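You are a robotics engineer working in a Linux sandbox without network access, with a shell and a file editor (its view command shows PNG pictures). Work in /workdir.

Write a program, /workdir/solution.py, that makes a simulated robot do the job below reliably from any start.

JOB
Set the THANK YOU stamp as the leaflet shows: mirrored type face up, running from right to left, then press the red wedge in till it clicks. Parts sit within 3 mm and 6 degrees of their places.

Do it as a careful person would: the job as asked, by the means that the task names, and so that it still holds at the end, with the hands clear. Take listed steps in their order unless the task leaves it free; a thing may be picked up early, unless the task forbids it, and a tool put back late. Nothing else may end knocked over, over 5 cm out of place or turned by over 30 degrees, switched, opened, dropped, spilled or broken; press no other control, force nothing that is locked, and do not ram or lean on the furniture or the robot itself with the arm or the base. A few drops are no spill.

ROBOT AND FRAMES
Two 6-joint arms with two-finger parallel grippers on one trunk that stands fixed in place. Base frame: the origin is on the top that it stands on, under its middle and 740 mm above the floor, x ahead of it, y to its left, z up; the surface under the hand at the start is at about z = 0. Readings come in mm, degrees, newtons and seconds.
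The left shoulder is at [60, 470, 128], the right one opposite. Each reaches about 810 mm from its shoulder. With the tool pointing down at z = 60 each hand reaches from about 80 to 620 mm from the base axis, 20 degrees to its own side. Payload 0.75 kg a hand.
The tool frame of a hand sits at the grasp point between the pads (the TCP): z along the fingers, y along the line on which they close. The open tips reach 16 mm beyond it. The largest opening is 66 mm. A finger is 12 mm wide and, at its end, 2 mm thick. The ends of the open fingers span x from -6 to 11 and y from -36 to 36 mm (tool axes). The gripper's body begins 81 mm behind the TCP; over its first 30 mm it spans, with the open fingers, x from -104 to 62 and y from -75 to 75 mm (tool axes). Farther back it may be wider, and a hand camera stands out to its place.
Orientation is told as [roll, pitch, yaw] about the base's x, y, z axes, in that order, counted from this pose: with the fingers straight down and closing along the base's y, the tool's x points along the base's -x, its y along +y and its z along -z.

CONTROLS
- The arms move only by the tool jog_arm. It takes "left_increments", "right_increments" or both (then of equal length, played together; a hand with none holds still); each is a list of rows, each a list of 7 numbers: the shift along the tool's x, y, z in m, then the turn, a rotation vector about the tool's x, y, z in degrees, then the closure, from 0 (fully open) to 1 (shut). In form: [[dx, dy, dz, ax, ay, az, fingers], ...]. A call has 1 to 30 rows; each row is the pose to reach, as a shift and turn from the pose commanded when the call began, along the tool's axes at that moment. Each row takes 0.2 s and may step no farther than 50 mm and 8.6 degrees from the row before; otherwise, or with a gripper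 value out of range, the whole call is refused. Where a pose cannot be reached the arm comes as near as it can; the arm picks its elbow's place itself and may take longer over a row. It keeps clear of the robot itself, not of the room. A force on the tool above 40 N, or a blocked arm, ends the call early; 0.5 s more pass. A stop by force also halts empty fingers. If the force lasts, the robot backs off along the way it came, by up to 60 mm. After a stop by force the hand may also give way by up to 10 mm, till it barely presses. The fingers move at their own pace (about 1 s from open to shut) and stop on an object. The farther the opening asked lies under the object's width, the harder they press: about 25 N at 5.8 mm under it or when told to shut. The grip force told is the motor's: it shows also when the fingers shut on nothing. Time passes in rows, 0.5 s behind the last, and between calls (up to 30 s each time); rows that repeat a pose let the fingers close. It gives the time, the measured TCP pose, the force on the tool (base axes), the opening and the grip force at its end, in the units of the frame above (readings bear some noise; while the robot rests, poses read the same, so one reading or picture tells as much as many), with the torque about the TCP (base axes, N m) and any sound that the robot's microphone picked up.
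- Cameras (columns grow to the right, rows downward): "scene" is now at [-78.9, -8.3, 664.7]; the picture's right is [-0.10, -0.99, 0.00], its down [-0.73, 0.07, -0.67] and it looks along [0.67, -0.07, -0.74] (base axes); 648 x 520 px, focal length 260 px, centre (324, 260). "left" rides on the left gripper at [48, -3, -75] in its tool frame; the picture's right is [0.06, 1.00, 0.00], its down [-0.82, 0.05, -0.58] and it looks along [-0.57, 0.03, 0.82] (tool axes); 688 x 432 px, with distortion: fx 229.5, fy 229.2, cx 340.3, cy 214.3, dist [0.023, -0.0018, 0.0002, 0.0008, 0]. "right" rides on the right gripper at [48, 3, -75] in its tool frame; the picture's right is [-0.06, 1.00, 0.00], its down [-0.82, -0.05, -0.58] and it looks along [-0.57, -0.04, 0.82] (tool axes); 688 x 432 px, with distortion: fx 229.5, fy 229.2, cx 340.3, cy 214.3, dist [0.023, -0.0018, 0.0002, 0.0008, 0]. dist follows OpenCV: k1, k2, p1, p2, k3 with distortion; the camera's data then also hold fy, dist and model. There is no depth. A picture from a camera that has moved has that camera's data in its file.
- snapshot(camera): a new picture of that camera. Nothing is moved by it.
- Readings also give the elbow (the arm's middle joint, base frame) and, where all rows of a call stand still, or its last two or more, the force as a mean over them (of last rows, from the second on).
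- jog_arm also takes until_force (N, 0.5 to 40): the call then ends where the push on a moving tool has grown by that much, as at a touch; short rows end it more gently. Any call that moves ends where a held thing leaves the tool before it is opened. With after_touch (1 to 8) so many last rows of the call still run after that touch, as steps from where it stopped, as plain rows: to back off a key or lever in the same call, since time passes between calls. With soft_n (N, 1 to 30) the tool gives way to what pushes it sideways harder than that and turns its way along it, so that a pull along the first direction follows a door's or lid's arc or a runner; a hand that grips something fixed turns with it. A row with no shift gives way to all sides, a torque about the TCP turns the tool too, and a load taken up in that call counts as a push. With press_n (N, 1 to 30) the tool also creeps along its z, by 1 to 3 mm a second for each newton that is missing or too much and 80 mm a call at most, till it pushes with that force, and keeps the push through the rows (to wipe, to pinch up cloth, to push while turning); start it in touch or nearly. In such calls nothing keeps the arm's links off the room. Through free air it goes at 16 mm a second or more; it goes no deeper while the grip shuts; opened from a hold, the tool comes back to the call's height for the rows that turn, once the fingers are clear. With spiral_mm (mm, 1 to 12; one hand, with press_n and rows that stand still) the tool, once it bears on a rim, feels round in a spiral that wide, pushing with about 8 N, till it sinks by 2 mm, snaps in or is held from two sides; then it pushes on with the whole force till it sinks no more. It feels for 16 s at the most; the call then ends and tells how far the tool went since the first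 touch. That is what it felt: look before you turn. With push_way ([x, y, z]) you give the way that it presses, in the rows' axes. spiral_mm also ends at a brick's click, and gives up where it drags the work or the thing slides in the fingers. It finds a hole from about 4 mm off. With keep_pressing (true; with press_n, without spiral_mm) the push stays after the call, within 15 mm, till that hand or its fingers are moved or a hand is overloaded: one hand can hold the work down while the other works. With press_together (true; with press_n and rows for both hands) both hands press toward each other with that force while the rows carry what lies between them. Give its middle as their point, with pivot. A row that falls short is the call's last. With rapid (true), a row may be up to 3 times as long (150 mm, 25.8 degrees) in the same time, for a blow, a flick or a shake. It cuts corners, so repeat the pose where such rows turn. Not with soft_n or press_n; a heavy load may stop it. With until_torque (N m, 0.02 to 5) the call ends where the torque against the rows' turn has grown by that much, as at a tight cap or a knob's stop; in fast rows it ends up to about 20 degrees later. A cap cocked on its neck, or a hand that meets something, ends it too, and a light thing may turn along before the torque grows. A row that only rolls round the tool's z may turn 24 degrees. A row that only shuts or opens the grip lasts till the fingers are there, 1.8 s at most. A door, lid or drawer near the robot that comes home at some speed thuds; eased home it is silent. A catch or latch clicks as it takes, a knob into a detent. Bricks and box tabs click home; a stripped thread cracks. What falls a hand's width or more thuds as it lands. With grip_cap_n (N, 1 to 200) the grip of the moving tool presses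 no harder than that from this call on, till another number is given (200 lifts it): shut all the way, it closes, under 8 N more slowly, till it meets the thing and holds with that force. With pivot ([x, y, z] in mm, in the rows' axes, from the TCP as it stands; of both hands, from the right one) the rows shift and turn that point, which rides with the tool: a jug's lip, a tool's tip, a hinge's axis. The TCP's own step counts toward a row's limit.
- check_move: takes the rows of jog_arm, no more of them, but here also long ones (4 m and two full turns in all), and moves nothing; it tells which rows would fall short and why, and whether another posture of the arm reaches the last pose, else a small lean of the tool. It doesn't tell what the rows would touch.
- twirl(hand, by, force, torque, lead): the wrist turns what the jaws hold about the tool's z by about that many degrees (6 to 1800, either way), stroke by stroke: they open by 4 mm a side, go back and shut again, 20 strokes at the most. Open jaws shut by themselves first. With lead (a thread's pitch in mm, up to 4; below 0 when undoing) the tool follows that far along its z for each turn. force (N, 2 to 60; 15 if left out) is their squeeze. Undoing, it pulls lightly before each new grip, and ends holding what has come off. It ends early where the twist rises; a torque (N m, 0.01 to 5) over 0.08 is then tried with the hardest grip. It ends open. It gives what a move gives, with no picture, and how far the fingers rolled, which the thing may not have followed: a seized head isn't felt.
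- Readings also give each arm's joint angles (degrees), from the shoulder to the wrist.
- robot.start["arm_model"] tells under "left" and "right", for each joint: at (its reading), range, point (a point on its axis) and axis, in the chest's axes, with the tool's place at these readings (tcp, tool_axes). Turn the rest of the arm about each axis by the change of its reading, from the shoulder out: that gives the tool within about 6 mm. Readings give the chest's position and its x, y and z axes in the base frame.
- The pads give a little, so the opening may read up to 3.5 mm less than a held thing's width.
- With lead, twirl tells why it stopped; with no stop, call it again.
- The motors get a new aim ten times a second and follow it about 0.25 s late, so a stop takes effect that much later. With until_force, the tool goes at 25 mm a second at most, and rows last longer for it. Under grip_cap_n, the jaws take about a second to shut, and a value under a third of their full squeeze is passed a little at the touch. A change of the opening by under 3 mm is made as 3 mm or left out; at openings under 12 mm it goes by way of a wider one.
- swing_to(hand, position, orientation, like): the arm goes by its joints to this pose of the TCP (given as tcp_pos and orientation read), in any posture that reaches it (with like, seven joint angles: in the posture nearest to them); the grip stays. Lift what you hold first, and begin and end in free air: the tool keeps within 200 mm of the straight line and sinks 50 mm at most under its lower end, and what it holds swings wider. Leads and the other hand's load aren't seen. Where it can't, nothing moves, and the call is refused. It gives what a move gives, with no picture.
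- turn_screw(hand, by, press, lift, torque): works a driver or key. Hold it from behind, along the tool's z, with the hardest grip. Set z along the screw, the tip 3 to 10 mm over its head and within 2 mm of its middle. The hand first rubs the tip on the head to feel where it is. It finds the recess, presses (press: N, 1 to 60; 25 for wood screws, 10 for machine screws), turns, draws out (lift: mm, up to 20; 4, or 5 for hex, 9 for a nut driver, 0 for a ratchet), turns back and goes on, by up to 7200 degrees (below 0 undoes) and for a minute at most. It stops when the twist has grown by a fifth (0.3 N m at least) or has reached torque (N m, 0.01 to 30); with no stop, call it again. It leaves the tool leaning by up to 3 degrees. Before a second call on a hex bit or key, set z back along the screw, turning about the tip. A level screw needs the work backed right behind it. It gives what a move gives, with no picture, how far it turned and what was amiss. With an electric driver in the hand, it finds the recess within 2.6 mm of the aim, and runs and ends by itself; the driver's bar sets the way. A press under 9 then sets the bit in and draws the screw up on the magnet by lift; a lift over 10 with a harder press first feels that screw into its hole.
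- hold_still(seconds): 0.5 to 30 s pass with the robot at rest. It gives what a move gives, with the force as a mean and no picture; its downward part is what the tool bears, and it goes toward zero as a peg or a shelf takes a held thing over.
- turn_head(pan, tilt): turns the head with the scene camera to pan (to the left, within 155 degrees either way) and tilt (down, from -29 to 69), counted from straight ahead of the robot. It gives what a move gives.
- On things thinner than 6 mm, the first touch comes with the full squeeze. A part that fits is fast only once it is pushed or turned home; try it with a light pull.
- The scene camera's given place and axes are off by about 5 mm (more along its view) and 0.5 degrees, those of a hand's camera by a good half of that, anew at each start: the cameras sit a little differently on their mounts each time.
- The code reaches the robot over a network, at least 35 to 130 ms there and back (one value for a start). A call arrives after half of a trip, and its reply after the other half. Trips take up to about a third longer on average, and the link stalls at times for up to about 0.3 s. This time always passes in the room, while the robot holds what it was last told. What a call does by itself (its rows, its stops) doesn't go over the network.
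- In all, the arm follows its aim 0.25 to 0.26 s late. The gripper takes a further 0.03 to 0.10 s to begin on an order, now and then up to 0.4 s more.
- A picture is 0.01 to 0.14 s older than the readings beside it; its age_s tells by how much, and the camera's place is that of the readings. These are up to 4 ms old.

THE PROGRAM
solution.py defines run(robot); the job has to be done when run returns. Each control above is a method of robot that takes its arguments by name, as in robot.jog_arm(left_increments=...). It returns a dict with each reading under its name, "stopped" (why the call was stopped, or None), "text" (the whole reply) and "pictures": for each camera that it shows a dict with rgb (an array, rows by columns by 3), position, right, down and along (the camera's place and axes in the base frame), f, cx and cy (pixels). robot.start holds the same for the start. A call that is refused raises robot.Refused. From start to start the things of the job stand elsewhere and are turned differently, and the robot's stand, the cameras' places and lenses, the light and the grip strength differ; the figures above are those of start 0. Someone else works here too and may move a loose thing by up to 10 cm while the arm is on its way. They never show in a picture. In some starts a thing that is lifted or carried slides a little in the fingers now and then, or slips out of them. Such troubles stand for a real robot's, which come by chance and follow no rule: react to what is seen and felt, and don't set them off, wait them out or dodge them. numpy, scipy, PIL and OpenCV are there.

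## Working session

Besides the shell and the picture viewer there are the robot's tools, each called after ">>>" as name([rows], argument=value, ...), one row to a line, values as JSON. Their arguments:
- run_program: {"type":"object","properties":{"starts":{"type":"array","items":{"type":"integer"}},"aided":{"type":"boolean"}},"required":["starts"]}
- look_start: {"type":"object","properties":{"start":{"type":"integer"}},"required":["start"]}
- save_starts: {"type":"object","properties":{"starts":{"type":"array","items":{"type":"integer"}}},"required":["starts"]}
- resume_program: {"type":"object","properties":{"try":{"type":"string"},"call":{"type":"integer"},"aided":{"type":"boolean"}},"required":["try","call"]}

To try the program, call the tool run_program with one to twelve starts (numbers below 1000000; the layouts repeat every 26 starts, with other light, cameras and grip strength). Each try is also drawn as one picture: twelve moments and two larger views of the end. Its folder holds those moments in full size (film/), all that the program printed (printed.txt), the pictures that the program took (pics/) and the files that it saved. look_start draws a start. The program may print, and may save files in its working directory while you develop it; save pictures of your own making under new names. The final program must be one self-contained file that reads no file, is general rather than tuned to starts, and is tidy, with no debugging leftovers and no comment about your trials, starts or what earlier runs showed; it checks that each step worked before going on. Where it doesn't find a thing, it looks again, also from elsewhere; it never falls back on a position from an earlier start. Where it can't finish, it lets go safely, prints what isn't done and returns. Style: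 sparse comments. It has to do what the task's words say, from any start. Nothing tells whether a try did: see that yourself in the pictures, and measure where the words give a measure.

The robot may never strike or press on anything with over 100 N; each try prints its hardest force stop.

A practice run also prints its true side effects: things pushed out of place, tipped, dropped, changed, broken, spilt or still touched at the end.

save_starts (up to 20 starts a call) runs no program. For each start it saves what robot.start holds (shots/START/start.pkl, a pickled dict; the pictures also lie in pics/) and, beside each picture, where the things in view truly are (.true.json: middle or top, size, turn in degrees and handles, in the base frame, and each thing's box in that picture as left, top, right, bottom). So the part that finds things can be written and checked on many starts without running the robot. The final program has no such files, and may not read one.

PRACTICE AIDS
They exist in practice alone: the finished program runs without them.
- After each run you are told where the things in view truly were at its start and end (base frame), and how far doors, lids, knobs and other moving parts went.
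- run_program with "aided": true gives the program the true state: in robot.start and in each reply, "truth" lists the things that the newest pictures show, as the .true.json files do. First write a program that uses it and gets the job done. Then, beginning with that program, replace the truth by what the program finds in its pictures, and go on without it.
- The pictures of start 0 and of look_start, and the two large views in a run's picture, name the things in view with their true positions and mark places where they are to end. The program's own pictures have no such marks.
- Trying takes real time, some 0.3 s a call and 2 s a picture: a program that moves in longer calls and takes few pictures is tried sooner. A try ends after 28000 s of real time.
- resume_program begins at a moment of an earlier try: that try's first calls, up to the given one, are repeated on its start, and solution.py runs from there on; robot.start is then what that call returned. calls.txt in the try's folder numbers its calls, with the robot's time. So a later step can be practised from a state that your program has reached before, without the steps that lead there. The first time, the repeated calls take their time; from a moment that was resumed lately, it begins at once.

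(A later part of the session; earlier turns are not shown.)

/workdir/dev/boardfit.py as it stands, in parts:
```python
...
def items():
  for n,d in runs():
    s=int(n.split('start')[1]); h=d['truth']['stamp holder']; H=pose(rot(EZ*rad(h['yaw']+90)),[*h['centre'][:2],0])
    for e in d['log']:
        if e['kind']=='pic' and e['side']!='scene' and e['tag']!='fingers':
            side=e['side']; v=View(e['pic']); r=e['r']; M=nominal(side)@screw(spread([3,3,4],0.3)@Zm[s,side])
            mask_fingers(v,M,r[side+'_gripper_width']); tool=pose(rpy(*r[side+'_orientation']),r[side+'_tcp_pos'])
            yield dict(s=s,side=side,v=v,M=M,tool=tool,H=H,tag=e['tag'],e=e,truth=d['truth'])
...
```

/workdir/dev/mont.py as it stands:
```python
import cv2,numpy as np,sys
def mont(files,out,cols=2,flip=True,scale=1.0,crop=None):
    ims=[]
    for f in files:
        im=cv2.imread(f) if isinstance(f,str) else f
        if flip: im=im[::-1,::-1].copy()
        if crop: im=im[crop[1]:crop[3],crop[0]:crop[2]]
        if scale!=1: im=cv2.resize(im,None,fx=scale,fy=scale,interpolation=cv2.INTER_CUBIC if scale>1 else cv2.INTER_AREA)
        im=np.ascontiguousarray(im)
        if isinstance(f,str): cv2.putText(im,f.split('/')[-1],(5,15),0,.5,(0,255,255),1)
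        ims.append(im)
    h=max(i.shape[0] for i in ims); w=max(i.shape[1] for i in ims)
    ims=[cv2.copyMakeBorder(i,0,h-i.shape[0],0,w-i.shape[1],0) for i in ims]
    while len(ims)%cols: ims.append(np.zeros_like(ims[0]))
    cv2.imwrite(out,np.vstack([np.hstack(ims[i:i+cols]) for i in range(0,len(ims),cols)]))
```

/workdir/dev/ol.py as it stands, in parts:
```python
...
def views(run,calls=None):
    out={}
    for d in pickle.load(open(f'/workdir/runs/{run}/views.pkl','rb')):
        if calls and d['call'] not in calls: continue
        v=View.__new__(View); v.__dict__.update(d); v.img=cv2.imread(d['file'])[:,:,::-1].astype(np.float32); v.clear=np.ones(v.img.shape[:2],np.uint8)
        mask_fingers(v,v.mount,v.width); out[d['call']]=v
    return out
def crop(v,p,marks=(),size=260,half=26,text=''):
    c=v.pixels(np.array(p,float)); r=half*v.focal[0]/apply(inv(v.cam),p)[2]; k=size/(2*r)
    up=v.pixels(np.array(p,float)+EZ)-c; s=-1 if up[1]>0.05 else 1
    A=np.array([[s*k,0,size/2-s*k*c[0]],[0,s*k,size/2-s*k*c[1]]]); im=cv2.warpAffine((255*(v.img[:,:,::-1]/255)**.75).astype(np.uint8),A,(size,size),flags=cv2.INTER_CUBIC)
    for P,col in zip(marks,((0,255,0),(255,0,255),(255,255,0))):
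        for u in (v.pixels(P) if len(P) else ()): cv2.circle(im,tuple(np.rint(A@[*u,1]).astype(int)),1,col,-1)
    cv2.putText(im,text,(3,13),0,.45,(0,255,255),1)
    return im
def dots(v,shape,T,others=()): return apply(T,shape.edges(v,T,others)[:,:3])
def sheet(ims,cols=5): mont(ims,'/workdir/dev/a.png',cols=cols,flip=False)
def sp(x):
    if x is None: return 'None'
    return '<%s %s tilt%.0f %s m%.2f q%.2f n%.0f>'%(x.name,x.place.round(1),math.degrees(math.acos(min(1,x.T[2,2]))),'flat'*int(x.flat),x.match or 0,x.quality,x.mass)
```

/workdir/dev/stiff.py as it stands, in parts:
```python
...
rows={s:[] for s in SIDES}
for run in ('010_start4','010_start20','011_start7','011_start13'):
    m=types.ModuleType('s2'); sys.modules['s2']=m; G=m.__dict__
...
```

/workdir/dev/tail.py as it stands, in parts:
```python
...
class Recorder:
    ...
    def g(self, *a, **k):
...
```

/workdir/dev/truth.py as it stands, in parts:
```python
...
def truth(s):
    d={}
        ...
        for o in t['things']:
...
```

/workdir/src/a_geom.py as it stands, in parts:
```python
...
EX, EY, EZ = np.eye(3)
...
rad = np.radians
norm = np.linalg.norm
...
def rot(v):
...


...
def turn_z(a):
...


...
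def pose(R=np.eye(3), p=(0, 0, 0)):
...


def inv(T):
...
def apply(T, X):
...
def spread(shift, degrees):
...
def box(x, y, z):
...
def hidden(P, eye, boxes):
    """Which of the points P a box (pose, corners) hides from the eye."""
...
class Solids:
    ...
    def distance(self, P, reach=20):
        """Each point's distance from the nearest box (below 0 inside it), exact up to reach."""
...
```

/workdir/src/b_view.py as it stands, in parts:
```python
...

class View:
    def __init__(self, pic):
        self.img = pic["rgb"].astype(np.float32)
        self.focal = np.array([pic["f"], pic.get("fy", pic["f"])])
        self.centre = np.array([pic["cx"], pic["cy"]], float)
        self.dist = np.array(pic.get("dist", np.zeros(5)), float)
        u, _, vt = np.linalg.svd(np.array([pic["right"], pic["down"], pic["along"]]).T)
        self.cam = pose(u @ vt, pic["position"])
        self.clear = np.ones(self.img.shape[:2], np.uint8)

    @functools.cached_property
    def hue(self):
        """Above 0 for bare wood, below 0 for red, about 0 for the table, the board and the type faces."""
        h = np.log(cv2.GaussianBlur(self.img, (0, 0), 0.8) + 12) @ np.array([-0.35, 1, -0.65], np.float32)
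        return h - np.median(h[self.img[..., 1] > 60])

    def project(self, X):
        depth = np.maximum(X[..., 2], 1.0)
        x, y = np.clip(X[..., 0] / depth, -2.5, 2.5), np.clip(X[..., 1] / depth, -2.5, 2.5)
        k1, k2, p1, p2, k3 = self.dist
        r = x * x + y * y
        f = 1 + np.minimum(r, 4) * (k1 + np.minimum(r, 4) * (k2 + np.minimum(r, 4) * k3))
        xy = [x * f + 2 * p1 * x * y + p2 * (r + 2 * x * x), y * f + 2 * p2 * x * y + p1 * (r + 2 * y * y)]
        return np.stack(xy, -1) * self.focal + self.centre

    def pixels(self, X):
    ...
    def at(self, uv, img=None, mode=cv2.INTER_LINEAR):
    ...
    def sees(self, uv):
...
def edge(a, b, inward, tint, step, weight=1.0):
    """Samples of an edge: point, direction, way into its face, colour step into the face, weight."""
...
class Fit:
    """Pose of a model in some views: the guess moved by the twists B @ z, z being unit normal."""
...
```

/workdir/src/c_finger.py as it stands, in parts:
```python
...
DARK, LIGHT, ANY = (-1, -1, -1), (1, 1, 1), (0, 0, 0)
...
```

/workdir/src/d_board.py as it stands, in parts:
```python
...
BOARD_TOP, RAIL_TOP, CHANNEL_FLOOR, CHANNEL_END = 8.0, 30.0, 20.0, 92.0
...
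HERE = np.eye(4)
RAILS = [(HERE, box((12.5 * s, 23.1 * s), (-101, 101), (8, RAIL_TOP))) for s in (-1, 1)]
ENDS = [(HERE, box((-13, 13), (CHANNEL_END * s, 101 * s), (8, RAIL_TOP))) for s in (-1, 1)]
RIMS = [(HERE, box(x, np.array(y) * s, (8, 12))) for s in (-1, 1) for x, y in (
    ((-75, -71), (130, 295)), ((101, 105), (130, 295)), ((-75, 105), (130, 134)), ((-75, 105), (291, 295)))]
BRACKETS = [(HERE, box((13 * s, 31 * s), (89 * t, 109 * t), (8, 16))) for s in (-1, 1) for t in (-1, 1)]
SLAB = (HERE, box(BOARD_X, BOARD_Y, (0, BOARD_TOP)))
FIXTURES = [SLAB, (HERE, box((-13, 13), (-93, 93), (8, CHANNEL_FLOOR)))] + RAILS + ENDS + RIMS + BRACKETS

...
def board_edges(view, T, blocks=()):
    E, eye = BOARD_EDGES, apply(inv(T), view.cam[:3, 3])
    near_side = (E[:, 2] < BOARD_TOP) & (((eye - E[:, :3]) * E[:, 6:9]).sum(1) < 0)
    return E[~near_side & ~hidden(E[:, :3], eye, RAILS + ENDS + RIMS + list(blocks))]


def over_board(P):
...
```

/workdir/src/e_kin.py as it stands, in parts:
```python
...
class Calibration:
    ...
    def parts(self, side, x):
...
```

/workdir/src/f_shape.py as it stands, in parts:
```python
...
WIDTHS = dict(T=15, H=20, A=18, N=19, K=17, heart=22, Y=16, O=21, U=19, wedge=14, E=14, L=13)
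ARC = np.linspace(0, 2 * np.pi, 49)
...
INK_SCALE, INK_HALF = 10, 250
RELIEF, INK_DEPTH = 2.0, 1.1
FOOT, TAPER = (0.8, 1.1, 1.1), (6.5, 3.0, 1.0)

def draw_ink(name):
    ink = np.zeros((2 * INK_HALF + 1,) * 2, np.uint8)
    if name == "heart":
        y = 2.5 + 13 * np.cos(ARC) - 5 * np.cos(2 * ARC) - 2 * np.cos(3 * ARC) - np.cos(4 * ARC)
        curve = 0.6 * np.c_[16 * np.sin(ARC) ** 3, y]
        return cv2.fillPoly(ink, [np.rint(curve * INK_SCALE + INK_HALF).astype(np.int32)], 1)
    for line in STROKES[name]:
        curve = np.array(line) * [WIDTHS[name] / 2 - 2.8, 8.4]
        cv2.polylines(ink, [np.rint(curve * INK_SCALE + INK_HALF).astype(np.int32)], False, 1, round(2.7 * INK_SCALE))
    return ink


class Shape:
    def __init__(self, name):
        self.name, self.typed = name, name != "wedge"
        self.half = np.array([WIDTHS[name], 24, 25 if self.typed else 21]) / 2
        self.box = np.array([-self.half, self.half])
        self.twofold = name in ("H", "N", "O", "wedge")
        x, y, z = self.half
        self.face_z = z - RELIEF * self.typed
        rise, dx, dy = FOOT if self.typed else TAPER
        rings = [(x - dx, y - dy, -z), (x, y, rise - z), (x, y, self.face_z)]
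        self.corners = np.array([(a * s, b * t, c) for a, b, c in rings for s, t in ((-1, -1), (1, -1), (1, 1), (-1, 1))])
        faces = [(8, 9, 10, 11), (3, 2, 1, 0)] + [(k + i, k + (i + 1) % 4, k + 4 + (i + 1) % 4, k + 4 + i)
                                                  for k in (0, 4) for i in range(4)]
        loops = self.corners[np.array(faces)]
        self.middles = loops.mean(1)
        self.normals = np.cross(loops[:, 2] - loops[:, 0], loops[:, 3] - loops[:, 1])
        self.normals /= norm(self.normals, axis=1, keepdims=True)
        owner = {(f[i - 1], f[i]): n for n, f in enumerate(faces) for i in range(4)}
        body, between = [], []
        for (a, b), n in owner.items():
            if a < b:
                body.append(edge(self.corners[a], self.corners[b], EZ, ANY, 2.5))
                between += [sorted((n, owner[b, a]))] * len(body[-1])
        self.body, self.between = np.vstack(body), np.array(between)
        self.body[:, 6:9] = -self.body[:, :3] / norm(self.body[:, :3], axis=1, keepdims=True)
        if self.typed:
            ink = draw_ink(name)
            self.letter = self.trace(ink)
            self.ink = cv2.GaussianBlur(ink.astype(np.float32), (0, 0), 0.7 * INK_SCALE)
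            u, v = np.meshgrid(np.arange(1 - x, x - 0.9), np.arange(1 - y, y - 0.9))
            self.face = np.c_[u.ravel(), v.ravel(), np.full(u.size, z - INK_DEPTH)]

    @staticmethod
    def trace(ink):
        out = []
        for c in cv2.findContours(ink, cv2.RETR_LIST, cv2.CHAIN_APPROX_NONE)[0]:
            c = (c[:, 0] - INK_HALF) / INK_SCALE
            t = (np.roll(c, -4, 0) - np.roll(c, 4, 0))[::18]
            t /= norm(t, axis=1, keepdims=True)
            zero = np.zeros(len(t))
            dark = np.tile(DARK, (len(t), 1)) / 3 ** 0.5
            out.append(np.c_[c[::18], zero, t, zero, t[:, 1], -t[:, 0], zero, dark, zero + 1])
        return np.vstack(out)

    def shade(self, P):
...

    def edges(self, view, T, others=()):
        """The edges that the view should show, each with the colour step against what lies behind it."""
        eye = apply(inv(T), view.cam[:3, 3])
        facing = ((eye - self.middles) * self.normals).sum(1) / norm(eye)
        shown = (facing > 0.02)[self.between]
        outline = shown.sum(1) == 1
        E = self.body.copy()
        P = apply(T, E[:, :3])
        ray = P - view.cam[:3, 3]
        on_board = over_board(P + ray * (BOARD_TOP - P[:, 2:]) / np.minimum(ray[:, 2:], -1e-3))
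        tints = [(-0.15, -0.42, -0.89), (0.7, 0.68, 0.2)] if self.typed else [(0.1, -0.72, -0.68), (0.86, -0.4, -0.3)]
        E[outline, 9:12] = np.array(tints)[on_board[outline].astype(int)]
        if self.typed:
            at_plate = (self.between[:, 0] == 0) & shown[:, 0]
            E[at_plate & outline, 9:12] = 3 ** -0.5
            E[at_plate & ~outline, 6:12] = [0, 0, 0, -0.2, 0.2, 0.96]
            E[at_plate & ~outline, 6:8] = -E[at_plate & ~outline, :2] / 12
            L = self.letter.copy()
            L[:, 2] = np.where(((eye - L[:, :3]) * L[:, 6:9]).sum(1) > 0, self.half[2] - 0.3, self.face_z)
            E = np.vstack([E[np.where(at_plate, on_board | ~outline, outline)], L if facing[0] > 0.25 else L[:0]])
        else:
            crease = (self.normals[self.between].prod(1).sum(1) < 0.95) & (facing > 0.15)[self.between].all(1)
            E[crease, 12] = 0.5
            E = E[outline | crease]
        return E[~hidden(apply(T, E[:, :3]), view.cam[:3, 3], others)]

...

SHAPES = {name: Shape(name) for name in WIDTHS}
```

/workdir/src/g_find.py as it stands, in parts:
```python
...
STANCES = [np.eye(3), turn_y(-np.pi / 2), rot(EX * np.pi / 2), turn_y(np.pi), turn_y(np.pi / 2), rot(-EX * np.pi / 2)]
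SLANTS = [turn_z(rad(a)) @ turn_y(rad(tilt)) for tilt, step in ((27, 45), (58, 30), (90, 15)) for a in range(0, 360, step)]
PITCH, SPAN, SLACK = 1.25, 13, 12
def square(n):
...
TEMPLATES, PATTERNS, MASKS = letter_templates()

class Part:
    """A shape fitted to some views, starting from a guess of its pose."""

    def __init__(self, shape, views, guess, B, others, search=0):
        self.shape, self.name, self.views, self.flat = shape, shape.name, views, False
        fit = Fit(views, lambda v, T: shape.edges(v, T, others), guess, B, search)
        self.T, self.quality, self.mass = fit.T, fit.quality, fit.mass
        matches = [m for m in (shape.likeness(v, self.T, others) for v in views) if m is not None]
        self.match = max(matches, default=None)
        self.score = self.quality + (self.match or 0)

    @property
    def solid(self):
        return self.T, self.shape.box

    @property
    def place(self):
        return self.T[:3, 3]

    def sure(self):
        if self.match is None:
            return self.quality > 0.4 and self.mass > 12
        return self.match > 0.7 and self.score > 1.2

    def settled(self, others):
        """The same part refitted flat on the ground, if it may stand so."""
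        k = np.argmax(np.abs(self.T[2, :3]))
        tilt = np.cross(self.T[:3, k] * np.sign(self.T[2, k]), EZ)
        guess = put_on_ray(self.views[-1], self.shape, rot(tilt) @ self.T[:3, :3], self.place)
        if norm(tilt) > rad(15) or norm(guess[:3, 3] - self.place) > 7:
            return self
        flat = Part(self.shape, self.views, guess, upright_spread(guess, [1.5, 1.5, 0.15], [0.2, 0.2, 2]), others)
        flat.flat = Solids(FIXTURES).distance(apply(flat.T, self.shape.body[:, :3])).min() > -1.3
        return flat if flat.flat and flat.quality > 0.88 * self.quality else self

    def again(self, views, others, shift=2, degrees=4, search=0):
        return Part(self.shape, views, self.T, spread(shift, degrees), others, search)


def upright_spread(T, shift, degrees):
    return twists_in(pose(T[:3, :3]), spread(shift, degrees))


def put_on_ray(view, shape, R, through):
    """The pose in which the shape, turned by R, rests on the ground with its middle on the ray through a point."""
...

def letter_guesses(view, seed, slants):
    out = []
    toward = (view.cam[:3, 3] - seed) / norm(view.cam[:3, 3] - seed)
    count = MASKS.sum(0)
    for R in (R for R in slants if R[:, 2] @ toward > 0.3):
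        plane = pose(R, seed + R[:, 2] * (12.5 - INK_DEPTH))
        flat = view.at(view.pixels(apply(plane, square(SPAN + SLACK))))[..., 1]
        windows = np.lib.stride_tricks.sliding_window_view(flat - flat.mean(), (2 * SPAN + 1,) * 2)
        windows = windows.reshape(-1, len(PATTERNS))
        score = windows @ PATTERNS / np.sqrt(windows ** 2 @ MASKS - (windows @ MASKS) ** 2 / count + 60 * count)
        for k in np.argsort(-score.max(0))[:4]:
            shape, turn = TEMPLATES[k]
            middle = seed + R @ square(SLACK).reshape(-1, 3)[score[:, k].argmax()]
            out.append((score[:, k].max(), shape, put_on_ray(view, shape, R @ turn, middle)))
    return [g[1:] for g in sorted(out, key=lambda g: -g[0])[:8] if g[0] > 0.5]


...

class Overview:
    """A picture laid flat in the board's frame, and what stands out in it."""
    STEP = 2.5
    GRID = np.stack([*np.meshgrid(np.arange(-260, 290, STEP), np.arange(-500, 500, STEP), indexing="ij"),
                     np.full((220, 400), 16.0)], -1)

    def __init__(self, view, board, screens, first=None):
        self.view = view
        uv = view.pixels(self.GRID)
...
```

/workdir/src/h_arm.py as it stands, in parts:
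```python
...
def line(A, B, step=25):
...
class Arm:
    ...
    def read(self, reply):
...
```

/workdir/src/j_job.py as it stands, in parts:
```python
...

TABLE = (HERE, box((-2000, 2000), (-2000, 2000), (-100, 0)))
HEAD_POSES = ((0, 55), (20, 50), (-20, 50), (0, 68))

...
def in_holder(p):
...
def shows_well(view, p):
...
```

View /workdir/dev/a.png

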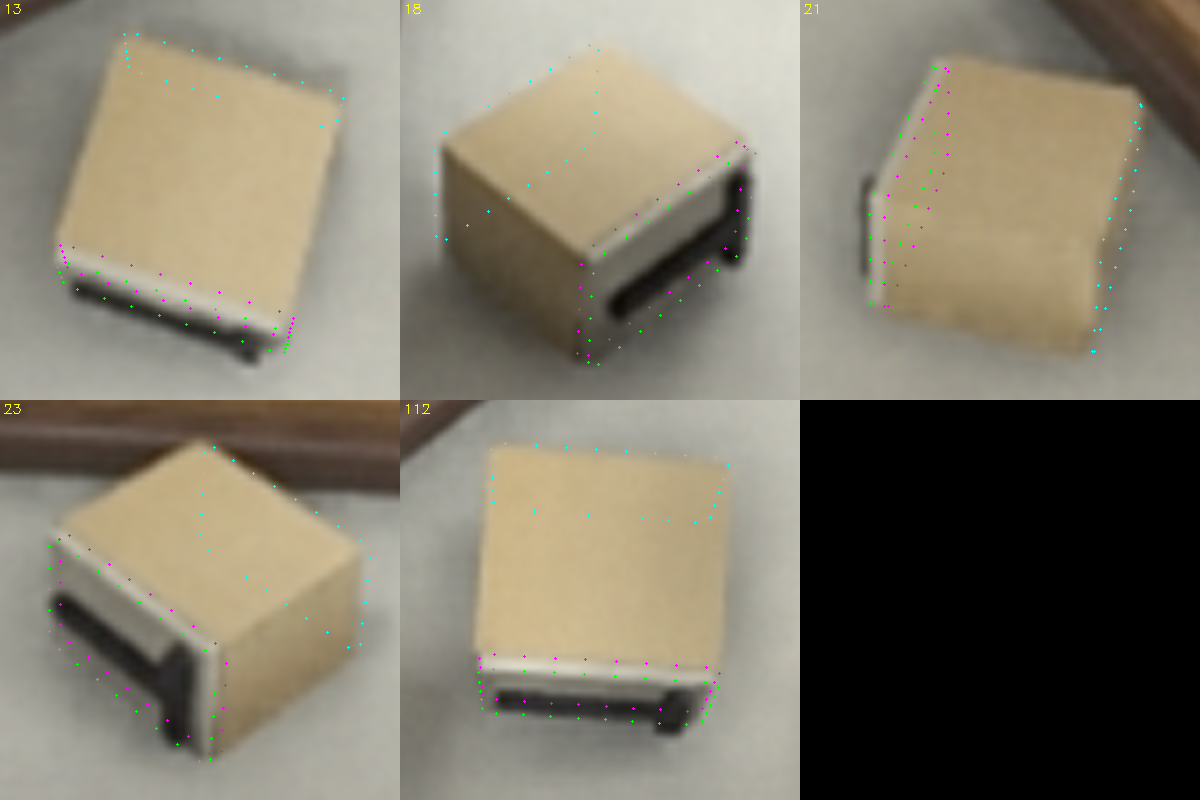

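```bash
cd /workdir; cp -r src dev/src_v1; python - <<'E'
s=open('src/f_shape.py').read()
a=s.index('RELIEF, INK_DEPTH'); b=s.index('def draw_ink')
s=s[:a]+'''WOOD_TOP, PLATE_TOP, INK_LEVEL = 9.0, 10.8, 11.5
TAPER = (6.5, 3.0, 1.0)


'''+s[b:]
a=s.index('class Shape:'); b=s.index('    @staticmethod\n    def trace')
s=s[:a]+'''class Shape:
    def __init__(self, name):
        self.name, self.typed = name, name != "wedge"
        self.half = np.array([WIDTHS[name], 24, 25 if self.typed else 21]) / 2
        self.twofold = name in ("H", "N", "O", "wedge")
        x, y, z = self.half
        self.box = box((-x, x), (-y, y), (-z, PLATE_TOP + 0.3 if self.typed else z))
        rise, dx, dy = TAPER
        rings = ([(x - 0.3, y - 0.3, -z), (x, y, WOOD_TOP), (x, y, PLATE_TOP)] if self.typed
                 else [(x - dx, y - dy, -z), (x, y, rise - z), (x, y, z)])
        self.corners = np.array([(a * s, b * t, c) for a, b, c in rings for s, t in ((-1, -1), (1, -1), (1, 1), (-1, 1))])
        faces = [(3, 2, 1, 0), *[(k + i, k + (i + 1) % 4, k + 4 + (i + 1) % 4, k + 4 + i) for k in (0, 4) for i in range(4)],
                 (8, 9, 10, 11)]
        loops = self.corners[np.array(faces)]
        self.middles = loops.mean(1)
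        self.normals = np.cross(loops[:, 2] - loops[:, 0], loops[:, 3] - loops[:, 1])
        self.areas = norm(self.normals, axis=1) / 2
        self.normals /= 2 * self.areas[:, None]
        self.pale = (np.arange(10) >= 5) & self.typed
        shares = [(0.14 + 0.18 * i, 0.14 + 0.18 * j) for i in range(5) for j in range(5)]
        self.dots = np.array([[(1 - u) * (1 - v), u * (1 - v), u * v, (1 - u) * v] for u, v in shares]) @ loops
        owner = {(f[i - 1], f[i]): n for n, f in enumerate(faces) for i in range(4)}
        body, between = [], []
        for (a, b), n in owner.items():
            if a < b:
                body.append(edge(self.corners[a], self.corners[b], EZ, ANY, 2.5))
                between += [sorted((n, owner[b, a]))] * len(body[-1])
        self.body, self.between = np.vstack(body), np.array(between)
        self.body[:, 6:9] = -self.body[:, :3] / norm(self.body[:, :3], axis=1, keepdims=True)
        if self.typed:
            ink = draw_ink(name)
            self.letter = self.trace(ink)
            self.ink = cv2.GaussianBlur(ink.astype(np.float32), (0, 0), 0.7 * INK_SCALE)
            u, v = np.meshgrid(np.arange(1 - x, x - 0.9), np.arange(1 - y, y - 0.9))
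            self.face = np.c_[u.ravel(), v.ravel(), np.full(u.size, INK_LEVEL)]

'''+s[b:]
a=s.index('    def edges(self'); b=s.index('SHAPES = {')
s=s[:a]+'''    def facing(self, view, T):
        eye = apply(inv(T), view.cam[:3, 3])
        return ((eye - self.middles) * self.normals).sum(1) / norm(eye)

    def edges(self, view, T, others=()):
        """The edges that the view should show, each with the colour step against what lies behind it."""
        eye, facing = view.cam[:3, 3], self.facing(view, T)
        shown, pale = (facing > 0.02)[self.between], self.pale[self.between]
        outline = shown.sum(1) == 1
        E = self.body.copy()
        P = apply(T, E[:, :3])
        on_board = over_board(P + (P - eye) * (BOARD_TOP - P[:, 2:]) / np.minimum((P - eye)[:, 2:], -1e-3))
        tints = [(0.5, 0.1, -0.86), (0.7, 0.68, 0.2)] if self.typed else [(0.45, -0.65, -0.6), (0.86, -0.4, -0.3)]
        E[outline, 9:12] = np.array(tints)[on_board[outline].astype(int)]
        if self.typed:
            rim, seam = outline & pale.all(1), (pale.sum(1) == 1) & shown[:, 0]
            E[rim, 9:12] = 3 ** -0.5
            E[seam, 6:12] = [0, 0, -1, 0.3, -0.1, -0.95]
            L = self.letter.copy()
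            near_side = ((apply(inv(T), eye) - L[:, :3]) * L[:, 6:9]).sum(1) < 0
            L[:, 2] = np.where(near_side, PLATE_TOP, self.half[2] - 0.3)
            E = np.vstack([E[np.where(pale.any(1), seam | rim & on_board, outline)], L if facing[-1] > 0.25 else L[:0]])
        else:
            crease = (self.normals[self.between].prod(1).sum(1) < 0.95) & (facing > 0.15)[self.between].all(1)
            E[crease, 12] = 0.5
            E = E[outline | crease]
        return E[~hidden(apply(T, E[:, :3]), eye, [*others, *HOLDER])]

    def colour(self, view, T, others=()):
        """The area of the body that shows in its own colour, and the area that should."""
        facing = self.facing(view, T)
        shown = (facing > 0.15) & ~self.pale
        if not shown.any():
            return np.zeros(2)
        P = apply(T, self.dots[shown].reshape(-1, 3))
        uv = view.pixels(P)
        area = np.repeat((facing * self.areas)[shown] / 25, 25) * view.sees(uv)
        area *= ~hidden(P, view.cam[:3, 3], [*others, *HOLDER, SLAB])
        return np.array([area @ (view.at(uv, view.hue) * (1 if self.typed else -1) > TINGE), area.sum()])

    def likeness(self, view, T, others=()):
        """How well the type face matches the picture; None where the picture doesn't show that face."""
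        if not self.typed or self.facing(view, T)[-1] < 0.3:
            return None
        P = apply(T, self.face)
        uv = view.pixels(P)
        shown = view.sees(uv) & ~hidden(P, view.cam[:3, 3], [*others, *HOLDER, SLAB])
        if shown.mean() < 0.6:
            return None
        seen, model = view.at(uv[shown], view.tone), self.shade(self.face[shown])
        wooden = np.mean(view.at(uv[shown], view.hue) > TINGE)
        return float(np.mean((seen - seen.mean()) * model) / (model.std() * math.hypot(seen.std(), GRAIN)) - 0.4 * wooden)


'''+s[b:]
open('src/f_shape.py','w').write(s)

s=open('src/b_view.py').read()
s=s.replace('''class View:
''','''TINGE, GRAIN = 0.09, 0.05


class View:
''')
s=s.replace('''    def project(self, X):''','''    @functools.cached_property
    def tone(self):
        return np.log(self.img[..., 1] + 50)

    def project(self, X):''')
open('src/b_view.py','w').write(s)

s=open('src/d_board.py').read()
s=s.replace('''RIMS = [''','''HOLDER = RAILS + ENDS
RIMS = [''').replace("] + RAILS + ENDS + RIMS + BRACKETS","] + HOLDER + RIMS + BRACKETS").replace("eye, RAILS + ENDS + RIMS + list(blocks)","eye, [*HOLDER, *RIMS, *blocks]")
open('src/d_board.py','w').write(s)

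s=open('src/g_find.py').read()
a=s.index('class Part:'); b=s.index('def upright_spread')
s=s[:a]+'''class Part:
    """A shape fitted to some views, starting from a guess of its pose."""

    def __init__(self, shape, views, guess, B, others, search=0, flat=False):
        self.shape, self.name, self.views, self.others, self.flat = shape, shape.name, views, others, flat
        fit = Fit(views, lambda v, T: shape.edges(v, T, others), guess, B, search)
        self.T, self.quality, self.mass = fit.T, fit.quality, fit.mass
        matches = [m for m in (shape.likeness(v, self.T, others) for v in views) if m is not None]
        self.match = max(matches, default=None)
        coloured, area = sum(shape.colour(v, self.T, others) for v in views)
        self.colour = (coloured + 80) / (area + 80)
        self.score = self.quality + self.colour + (self.match or 0)

    @property
    def solid(self):
        return self.T, self.shape.box

    @property
    def place(self):
        return self.T[:3, 3]

    def overlap(self):
        return -Solids([TABLE, *FIXTURES, *self.others]).distance(apply(self.T, self.shape.dots.reshape(-1, 3))).min()

    def sure(self):
        if self.match is None:
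            return self.quality > 0.4 and self.mass > 12 and self.colour > 0.85 and self.overlap() < 3.5
        return self.match > 0.7 and self.score > 2.1 and self.overlap() < 3.5

    def again(self, views, shift=2, degrees=4, search=0):
        return Part(self.shape, views, self.T, spread(shift, degrees), self.others, search)

    def on_ground(self, views, search=0):
        """The same part refitted flat on the ground, on the side that is lowest now."""
        k = np.argmax(np.abs(self.T[2, :3]))
        R = rot(np.cross(self.T[:3, k] * np.sign(self.T[2, k]), EZ)) @ self.T[:3, :3]
        guess = put_on_ray(self.views[-1], self.shape, R, self.place)
        B = upright_spread(guess, [2, 2, 0.1], [0.1, 0.1, 3])
        return Part(self.shape, views, guess, B, self.others, search, flat=True)

    def settled(self):
        """The flat pose, where that explains the views about as well."""
        if np.abs(self.T[2, :3]).max() < math.cos(rad(15)):
            return self
        flat = self.on_ground(self.views)
        good = norm(flat.place - self.place) < 7 and flat.overlap() < 1.5 and flat.score > self.score - 0.12
        return flat if good else self


'''+s[b:]
a=s.index('def letter_guesses'); b=s.index('class Overview')
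s=s[:a]+'''def letter_guesses(view, seed, slants, others):
    out = []
    toward = (view.cam[:3, 3] - seed) / norm(view.cam[:3, 3] - seed)
    count = MASKS.sum(0)
    for R in (R for R in slants if R[:, 2] @ toward > 0.3):
        uv = view.pixels(apply(pose(R, seed + R[:, 2] * INK_LEVEL), square(SPAN + SLACK)))
        flat = view.at(uv, view.tone)
        wooden = cv2.blur(np.float32(view.at(uv, view.hue) > TINGE), (13, 13))[SPAN:-SPAN, SPAN:-SPAN].reshape(-1, 1)
        windows = np.lib.stride_tricks.sliding_window_view(flat - flat.mean(), (2 * SPAN + 1,) * 2)
        windows = windows.reshape(-1, len(PATTERNS))
        score = windows @ PATTERNS / np.sqrt(windows ** 2 @ MASKS - (windows @ MASKS) ** 2 / count + GRAIN ** 2 * count)
        score -= 0.8 * wooden
        for k in np.argsort(-score.max(0))[:4]:
            shape, turn = TEMPLATES[k]
            T = put_on_ray(view, shape, R @ turn, seed + R @ square(SLACK).reshape(-1, 3)[score[:, k].argmax()])
            coloured, area = shape.colour(view, T, others)
            out.append((score[:, k].max() - 0.4 * (area - coloured) / (area + 150), shape, T))
    return [g[1:] for g in sorted(out, key=lambda g: -g[0])[:8] if g[0] > 0.4]


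def read_letter(view, seed, others):
    """The block near the seed whose type face the view shows, or None."""
    found = []
    for slants in ([np.eye(3)], SLANTS):
        for shape, T in letter_guesses(view, seed, slants, others):
            found.append(Part(shape, [view], T, upright_spread(T, [2.5, 2.5, 4], 8), others, 10).again([view]).settled())
        found = [p for p in found if p.match and p.sure()]
        best = max(found, key=lambda p: p.score, default=None)
        if best and best.match > 0.85 and best.quality > 0.5:
            break
    return best


def colour_blob(view, seed, sign, others):
    """The middle of the red (sign -1) or wooden (sign 1) patch at the seed, and its area."""
    ray = seed - view.cam[:3, 3]
    grid = square(16)[..., :2] @ np.linalg.svd(ray[None])[2][1:]
    area = 0
    for _ in range(3):
        uv = view.pixels(seed + grid)
        hit = cv2.morphologyEx(np.uint8(view.at(uv, view.hue) * sign > TINGE), cv2.MORPH_OPEN, np.ones((5, 5), np.uint8))
        P = seed + grid[(hit > 0) & view.sees(uv) & (norm(grid, axis=2) < 18)]
        P = P[~hidden(P + 0.2 * (P - view.cam[:3, 3]), view.cam[:3, 3], others)]
        area = len(P) * PITCH ** 2
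        seed = P.mean(0) if area else seed
    return seed, area


def match_outline(shapes, views, seed, others):
    """The part that best explains the outline at the seed in the views, or None."""
    middle, area = colour_blob(views[-1], seed, 1 if shapes[0].typed else -1, others)
    if area < 150:
        return None
    found = []
    for shape, k, a in itertools.product(shapes, (0, 1, 2, 3), range(0, 360, 20)):
        T = put_on_ray(views[-1], shape, turn_z(rad(a)) @ STANCES[k], middle)
        if all(shape.facing(v, T)[-1] < 0.4 for v in views) or not shape.typed:
            found.append(Part(shape, views, T, upright_spread(T, [2, 2, 1], [3, 3, 8]), others))
    found = sorted(found, key=lambda p: -p.quality - p.colour)[:8]
    found = [p.again(views, 2.5, 10, 10).again(views).settled() for p in found]
    return max((p for p in found if p.sure()), key=lambda p: p.quality + p.colour, default=None)


'''+s[b:]
open('src/g_find.py','w').write(s)
s=open('src/j_job.py').read()
s=s.replace('TABLE = (HERE, box((-2000, 2000), (-2000, 2000), (-100, 0)))\n','')
open('src/j_job.py','w').write(s)
s=open('src/d_board.py').read()
s=s.replace('FIXTURES = [','TABLE = (HERE, box((-2000, 2000), (-2000, 2000), (-100, 0)))\nFIXTURES = [')
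open('src/d_board.py','w').write(s)
E
cd dev; sed -i "s/return '<%s %s tilt%.0f %s m%.2f q%.2f n%.0f>'%(\(.*\),x.mass)/return '<%s %s tilt%.0f %s m%.2f q%.2f n%.0f c%.2f>'%(\1,x.mass,x.colour)/" ol.py
cat > t9.py <<'E'
"""read every letter in every view that shows it well; compare with truth"""
from ol import *
import collections
stat=collections.defaultdict(list); t0=time.time()
for run in sys.argv[1:]:
    V=views(run); seen=set()
    for c,v in V.items():
        if not v.placed or v.load: continue
        for n,t in v.truth.items():
            if n not in SHAPES or n=='wedge' or t is None: continue
            p,yaw,tilt=t
            key=(n,tuple(np.rint(v.cam[:3,3]/15)),tuple(np.rint(p/8)))
            if not shows_well(v,p) or key in seen or in_holder(p): continue
            seen.add(key)
            rng=np.random.default_rng(c); seed=put_on_ray(v,SHAPES['N'],np.eye(3),p+[*rng.normal(0,4,2),0])[:3,3]
            others=[(T,SHAPES[k].box) for k,T in v.parts.items() if norm(T[:3,3]-p)>15]
            r=read_letter(v,seed,others); kind='up' if tilt<5 else 'lean' if tilt<60 else 'lie'
            ok=r is not None and r.name==n and norm(r.place-p)<6
            stat[kind].append((ok,r is not None and not ok,r.flat if ok else 0,*( (r.match,r.quality,r.colour,norm(r.place-p)) if ok else [np.nan]*4)))
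            if (not ok and (kind!='lie' or r)) or (kind=='lie' and ok): print(run[4:],c,n,kind,p,v.cam[:3,3].round(),sp(r))
np.set_printoptions(precision=2)
for k,a in stat.items():
    a=np.array(a,float); print(k,len(a),a[:,:3].sum(0),'min',np.nanmin(a[:,3:],0),'p10',np.nanpercentile(a[:,3:],10,0),'med',np.nanmedian(a[:,3:],0),'max',np.nanmax(a[:,3:],0))
print(time.time()-t0)
E
export OMP_NUM_THREADS=1; (python t9.py 010_start14 010_start1 > o1.txt & python t9.py 010_start4 010_start20 011_start7 > o2.txt; wait); cat o1.txt o2.txt | cut -c1-200
```

```text
start14 23 T lie [-107.   173.     7.5] [-237.  172.  128.] <T [-106.2  173.     7.5] tilt90 flat m0.87 q0.49 n40 c1.00>
start14 25 T lie [-107.   173.     7.5] [-197.  278.  130.] <T [-106.7  172.9    7.5] tilt90 flat m0.78 q0.54 n38 c1.00>
start14 70 N up [141.  285.   12.5] [205. 331. 129.] <L [148.  276.7  14.6] tilt28  m0.73 q0.53 n16 c1.00>
start14 135 heart up [145.  168.   12.5] [247. 280. 148.] None
start1 38 heart up [130.  285.   12.5] [122. 150. 128.] None
up 51 [48.  1. 40.] min [0.76 0.27 0.65 0.04] p10 [0.84 0.42 0.76 0.13] med [0.94 0.58 0.97 0.36] max [0.98 0.81 1.   5.91]
lie 23 [2. 0. 2.] min [0.78 0.49 1.   0.35] p10 [0.79 0.49 1.   0.39] med [0.83 0.52 1.   0.56] max [0.87 0.54 1.   0.78]
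lean 2 [2. 0. 0.] min [0.93 0.44 0.87 1.01] p10 [0.93 0.45 0.88 1.14] med [0.94 0.49 0.92 1.67] max [0.95 0.54 0.97 2.33]
22.206082105636597
start4 13 A up [ -52.  -169.    20.5] [-175. -223.  128.] None
start4 35 N up [-28.  332.   12.5] [ 48. 278. 131.] None
start4 61 U up [ -56.  -265.    20.5] [ -72. -363.  188.] <L [ -56.6 -266.2   25.4] tilt27  m0.75 q0.56 n30 c1.00>
start4 111 Y lean [123.  256.   16.5] [ 67. 245. 201.] <Y [131.9 255.2  16.8] tilt27  m0.89 q0.36 n25 c1.00>
start4 111 O up [ 88.  344.   12.5] [ 67. 245. 201.] None
start4 141 T lie [ 65.  -52.   15.5] [ 70. -17. 168.] <H [ 65.7 -27.1  20.5] tilt0 flat m0.96 q0.86 n79 c1.00>
start4 156 H up [ 65.  -28.   20.5] [ 120. -160.  129.] None
start4 158 T lie [ 65.  -52.   15.5] [ -45. -118.  128.] <T [ 66.3 -51.4  15.5] tilt90 flat m0.80 q0.60 n60 c0.89>
start20 33 N up [ 36.1 359.4  12.5] [ 30. 428. 181.] <N [ 36.5 354.1  15.5] tilt33  m0.93 q0.45 n42 c1.00>
start20 59 H up [ -11.4 -273.3   20.5] [ -47. -266.  155.] <K [ -30.8 -257.3   20.5] tilt0 flat m0.96 q0.71 n68 c1.00>
start20 88 H up [-53.9 -68.7  20.5] [ -54. -133.  145.] <T [-55.  -84.3  22.5] tilt28  m0.90 q0.61 n57 c1.00>
start20 112 H up [ 66.6 -24.7  20.5] [  67. -112.  128.] <T [ 65.1 -43.8  22.2] tilt17  m0.80 q0.35 n35 c1.00>
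start20 160 A up [  22.2 -330.6   12.5] [ -12. -321.  147.] <A [  27.7 -330.9   17. ] tilt30  m0.95 q0.42 n34 c1.00>
start7 28 N up [  1.  313.   12.5] [-62. 421. 131.] None
start7 30 T up [ 70.  341.   12.5] [ 25. 403. 181.] <L [ 76.9 340.   17.5] tilt27  m0.86 q0.73 n23 c1.00>
start7 30 N up [  1.  313.   12.5] [ 25. 403. 181.] <L [ 22.5 311.1  14.3] tilt26  m0.71 q0.54 n22 c1.00>
start7 100 T up [ 78.  311.   12.5] [ 38. 324. 194.] <T [ 79.3 305.2  18. ] tilt21  m0.79 q0.47 n34 c1.00>
up 93 [79.  9. 68.] min [0.77 0.32 0.43 0.05] p10 [0.84 0.44 0.73 0.22] med [0.94 0.62 0.99 0.73] max [0.97 0.86 1.   5.88]
lean 7 [6. 1. 0.] min [0.92 0.46 0.69 0.56] p10 [0.93 0.48 0.77 0.6 ] med [0.94 0.52 0.94 1.39] max [0.95 0.64 1.   4.98]
lie 11 [1. 1. 1.] min [0.8  0.6  0.89 1.38] p10 [0.8  0.6  0.89 1.38] med [0.8  0.6  0.89 1.38] max [0.8  0.6  0.89 1.38]
28.319809675216675
```

```bash
cd /workdir/dev; cat > t10.py <<'E'
from ol import *
ims=[]
for run,c,n in [('010_start14',46,'O'),('010_start14',70,'N'),('010_start14',135,'heart'),('010_start1',38,'heart'),('010_start4',13,'A'),('010_start4',35,'N'),('010_start4',61,'U'),('010_start4',111,'O'),('010_start20',33,'N'),('010_start20',160,'A'),('011_start7',28,'N'),('011_start7',30,'T'),('011_start7',100,'T'),('010_start4',111,'Y')]:
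    v=views(run,[c])[c]; p,yaw,tilt=v.truth[n]; S=SHAPES[n]
    Rs=[turn_z(rad(yaw))] if tilt<5 else [turn_z(rad(a))@STANCES[2] for a in range(0,360,10)] if tilt>60 else [rot(turn_z(rad(a))@EX*rad(tilt))@turn_z(rad(yaw)) for a in range(0,360,20)]
    f=max((Part(S,[v],pose(R,p),spread(1,2),[]) for R in Rs),key=lambda f:f.score)
    print(run[4:],c,p,sp(f),sp(f.settled())); ims.append(crop(v,p,[dots(v,S,f.T)],text='%d %s'%(c,n),size=230))
v=views('010_start20',[33])[33]
c=np.rint(v.pixels(v.truth['N'][0])).astype(int); h=v.hue[c[1]-40:c[1]+40,c[0]-40:c[0]+40][::-1,::-1]
ims.append(cv2.resize(np.clip(128+500*h,0,255).astype(np.uint8),(230,230))[...,None].repeat(3,2))
sheet(ims,5)
E
python t10.py
```

```text
start14 46 [142. 218.  12.] <O [142.1 218.1  11.8] tilt90  m0.85 q0.45 n47 c0.23> <O [142.2 218.3  12. ] tilt90 flat m0.85 q0.46 n48 c0.23>
start14 70 [141.  285.   12.5] <N [141.4 285.6  12.8] tilt1  m0.90 q0.45 n48 c0.86> <N [141.3 285.3  12.5] tilt0 flat m0.90 q0.42 n46 c0.89>
start14 135 [145.  168.   12.5] <heart [145.1 168.1  12.3] tilt0  m0.92 q0.45 n38 c0.71> <heart [145.2 168.3  12.5] tilt0 flat m0.93 q0.45 n38 c0.71>
start1 38 [130.  285.   12.5] <heart [130.4 285.3  12.5] tilt1  m0.96 q0.38 n32 c0.74> <heart [130.6 285.6  12.5] tilt0 flat m0.96 q0.36 n31 c0.73>
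start4 13 [ -52.  -169.    20.5] <A [ -51.9 -169.1   20.3] tilt1  m0.83 q0.48 n55 c0.82> <A [ -52.1 -169.4   20.5] tilt0 flat m0.83 q0.46 n51 c0.80>
start4 35 [-28.  332.   12.5] <N [-27.6 332.2  12.8] tilt1  m0.91 q0.49 n53 c0.36> <N [-27.7 332.2  12.5] tilt0 flat m0.91 q0.45 n48 c0.36>
start4 61 [ -56.  -265.    20.5] <U [ -55.6 -265.8   19.5] tilt0  m0.92 q0.59 n71 c0.58> <U [ -55.7 -266.4   20.5] tilt0 flat m0.92 q0.56 n67 c0.59>
start4 111 [ 88.  344.   12.5] <O [ 87.  343.9  12.5] tilt0  m0.97 q0.57 n59 c0.29> <O [ 86.9 343.9  12.5] tilt0 flat m0.97 q0.57 n60 c0.29>
start20 33 [ 36.1 359.4  12.5] <N [ 35.8 359.8  12.7] tilt0  m0.93 q0.56 n60 c0.33> <N [ 35.8 359.8  12.5] tilt0 flat m0.92 q0.55 n60 c0.32>
start20 160 [  22.2 -330.6   12.5] <A [  22.7 -330.7   12.7] tilt0  m0.97 q0.57 n45 c0.47> <A [  22.8 -330.7   12.5] tilt0 flat m0.96 q0.56 n45 c0.47>
start7 28 [  1.  313.   12.5] <N [  1.  313.2  12.3] tilt1  m0.83 q0.43 n53 c0.79> <N [  0.9 313.6  12.5] tilt0 flat m0.83 q0.42 n52 c0.77>
start7 30 [ 70.  341.   12.5] <T [ 70.3 341.3  12.5] tilt0  m0.94 q0.43 n35 c0.69> <T [ 70.4 341.3  12.5] tilt0 flat m0.93 q0.43 n35 c0.68>
start7 100 [ 78.  311.   12.5] <T [ 77.3 312.3  12.4] tilt1  m0.96 q0.60 n47 c0.51> <T [ 77.2 312.6  12.5] tilt0 flat m0.96 q0.60 n46 c0.50>
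start4 111 [123.  256.   16.5] <Y [122.8 255.2  16.3] tilt22  m0.94 q0.43 n35 c0.52> <Y [122.8 255.2  16.3] tilt22  m0.94 q0.43 n35 c0.52>
```

View /workdir/dev/a.png

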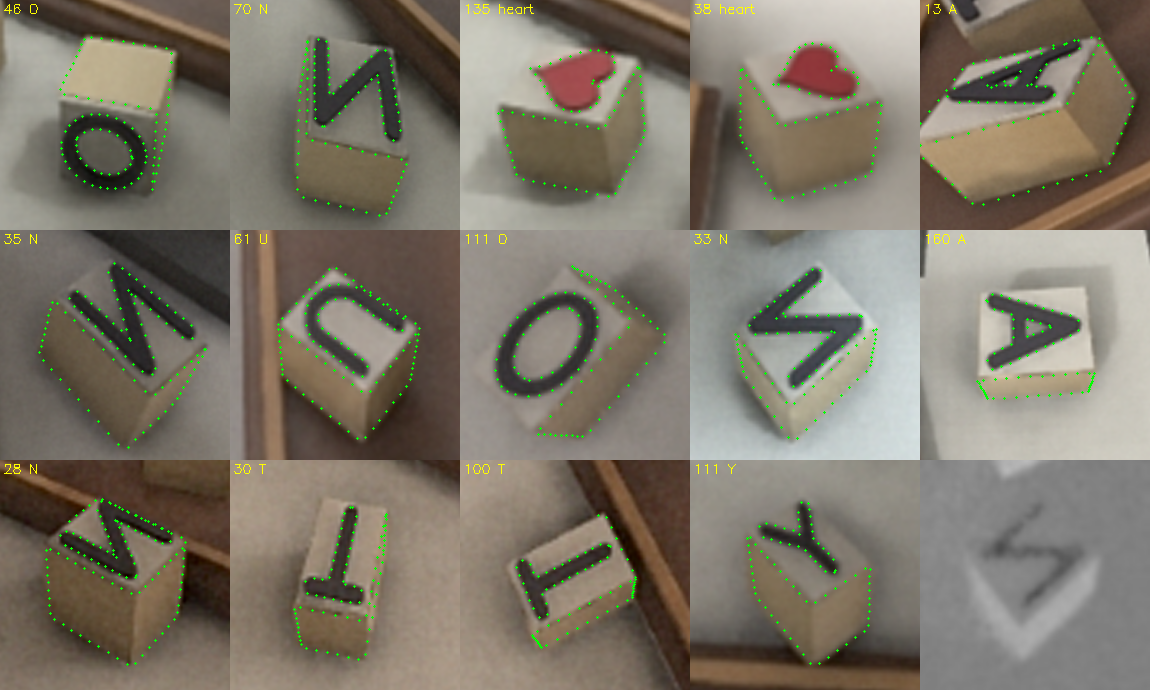

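```bash
cd /workdir/dev; cat > t11.py <<'E'
from ol import *
out=[]
for run in ('010_start14','010_start1','010_start4','010_start20','011_start7','011_start13'):
    V=views(run)
    for c,v in V.items():
        if not v.placed or v.load: continue
        img=np.log(cv2.GaussianBlur(v.img,(0,0),.8)+12); ch=np.stack([img[...,0]-img[...,1],img[...,1]-img[...,2],img[...,1]],-1)
        g=np.stack(np.meshgrid(np.arange(-250,300,12.),np.arange(-450,450,12.),[0.]),-1).reshape(-1,3); g=g[(abs(g[:,0]-15)>110)|(abs(g[:,1])>315)]
        uv=v.pixels(g); ok=v.sees(uv)&(apply(inv(v.cam),g)[:,2]>20)&(norm(g-v.cam[:3,3],axis=1)<350)
        if ok.sum()<20: continue
        ref=np.median(v.at(uv[ok],ch),0)*[1,1,0]; href=np.median((ch[...,1]*.65-.35*ch[...,0])[v.img[...,1]>60])
        def add(k,P):
            uv=v.pixels(P); uv=uv[v.sees(uv)]
            if len(uv)>3: out.append((run,k,*(np.median(v.at(uv,ch),0)-ref),href-(ref[1]*.65-.35*ref[0])))
        for n,T in v.parts.items():
            if not shows_well(v,T[:3,3]) or in_holder(T[:3,3]) or v.truth.get(n) is None or norm(v.truth[n][0]-T[:3,3])>3: continue
            S=SHAPES[n]; f=S.facing(v,T)
            for i in np.flatnonzero((f>.25)&(S.areas>100)):
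                if n!='heart' or i<9: add('red' if n=='wedge' else 'wood' if i<9 else 'plate',apply(T,S.dots[i] if i<9 or n=='wedge' else S.face[S.shade(S.face)>-.05]))
            r=np.c_[T[0,3]+24*np.cos(ARC),T[1,3]+24*np.sin(ARC),0*ARC]; b=over_board(r); r[b,2]=8
            for sel in np.array_split(np.arange(49),6):
                if b[sel].all(): add('board',r[sel])
                elif not b[sel].any(): add('table',r[sel])
        if shows_well(v,np.array([18,0,30.])): add('rail',np.array([(s*18,y,30) for s in (-1,1) for y in range(-30,30,6)],float))
pickle.dump(out,open('col.pkl','wb'))
im=np.full((600,900,3),255,np.uint8); col=dict(wood=(0,160,220),red=(0,0,255),plate=(255,0,255),board=(30,50,90),table=(200,200,0),rail=(0,160,0))
for run,k,a,b,l,h in out: cv2.circle(im,(int(200+500*a),int(450-700*b)),2,col[k],-1)
for x in np.arange(-.2,1.4,.2): cv2.line(im,(int(200+500*x),0),(int(200+500*x),600),(220,220,220)); cv2.putText(im,'%.1f'%x,(int(200+500*x),590),0,.4,(0,0,0))
for y in np.arange(-.2,.7,.1): cv2.line(im,(0,int(450-700*y)),(900,int(450-700*y)),(220,220,220)); cv2.putText(im,'%.1f'%y,(0,int(450-700*y)),0,.4,(0,0,0))
cv2.imwrite('a.png',im); print(np.percentile([o[5] for o in out],[0,5,50,95,100]).round(3).tolist())
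E
python t11.py
```

```text
[-0.017, -0.007, -0.001, 0.003, 0.008]
```

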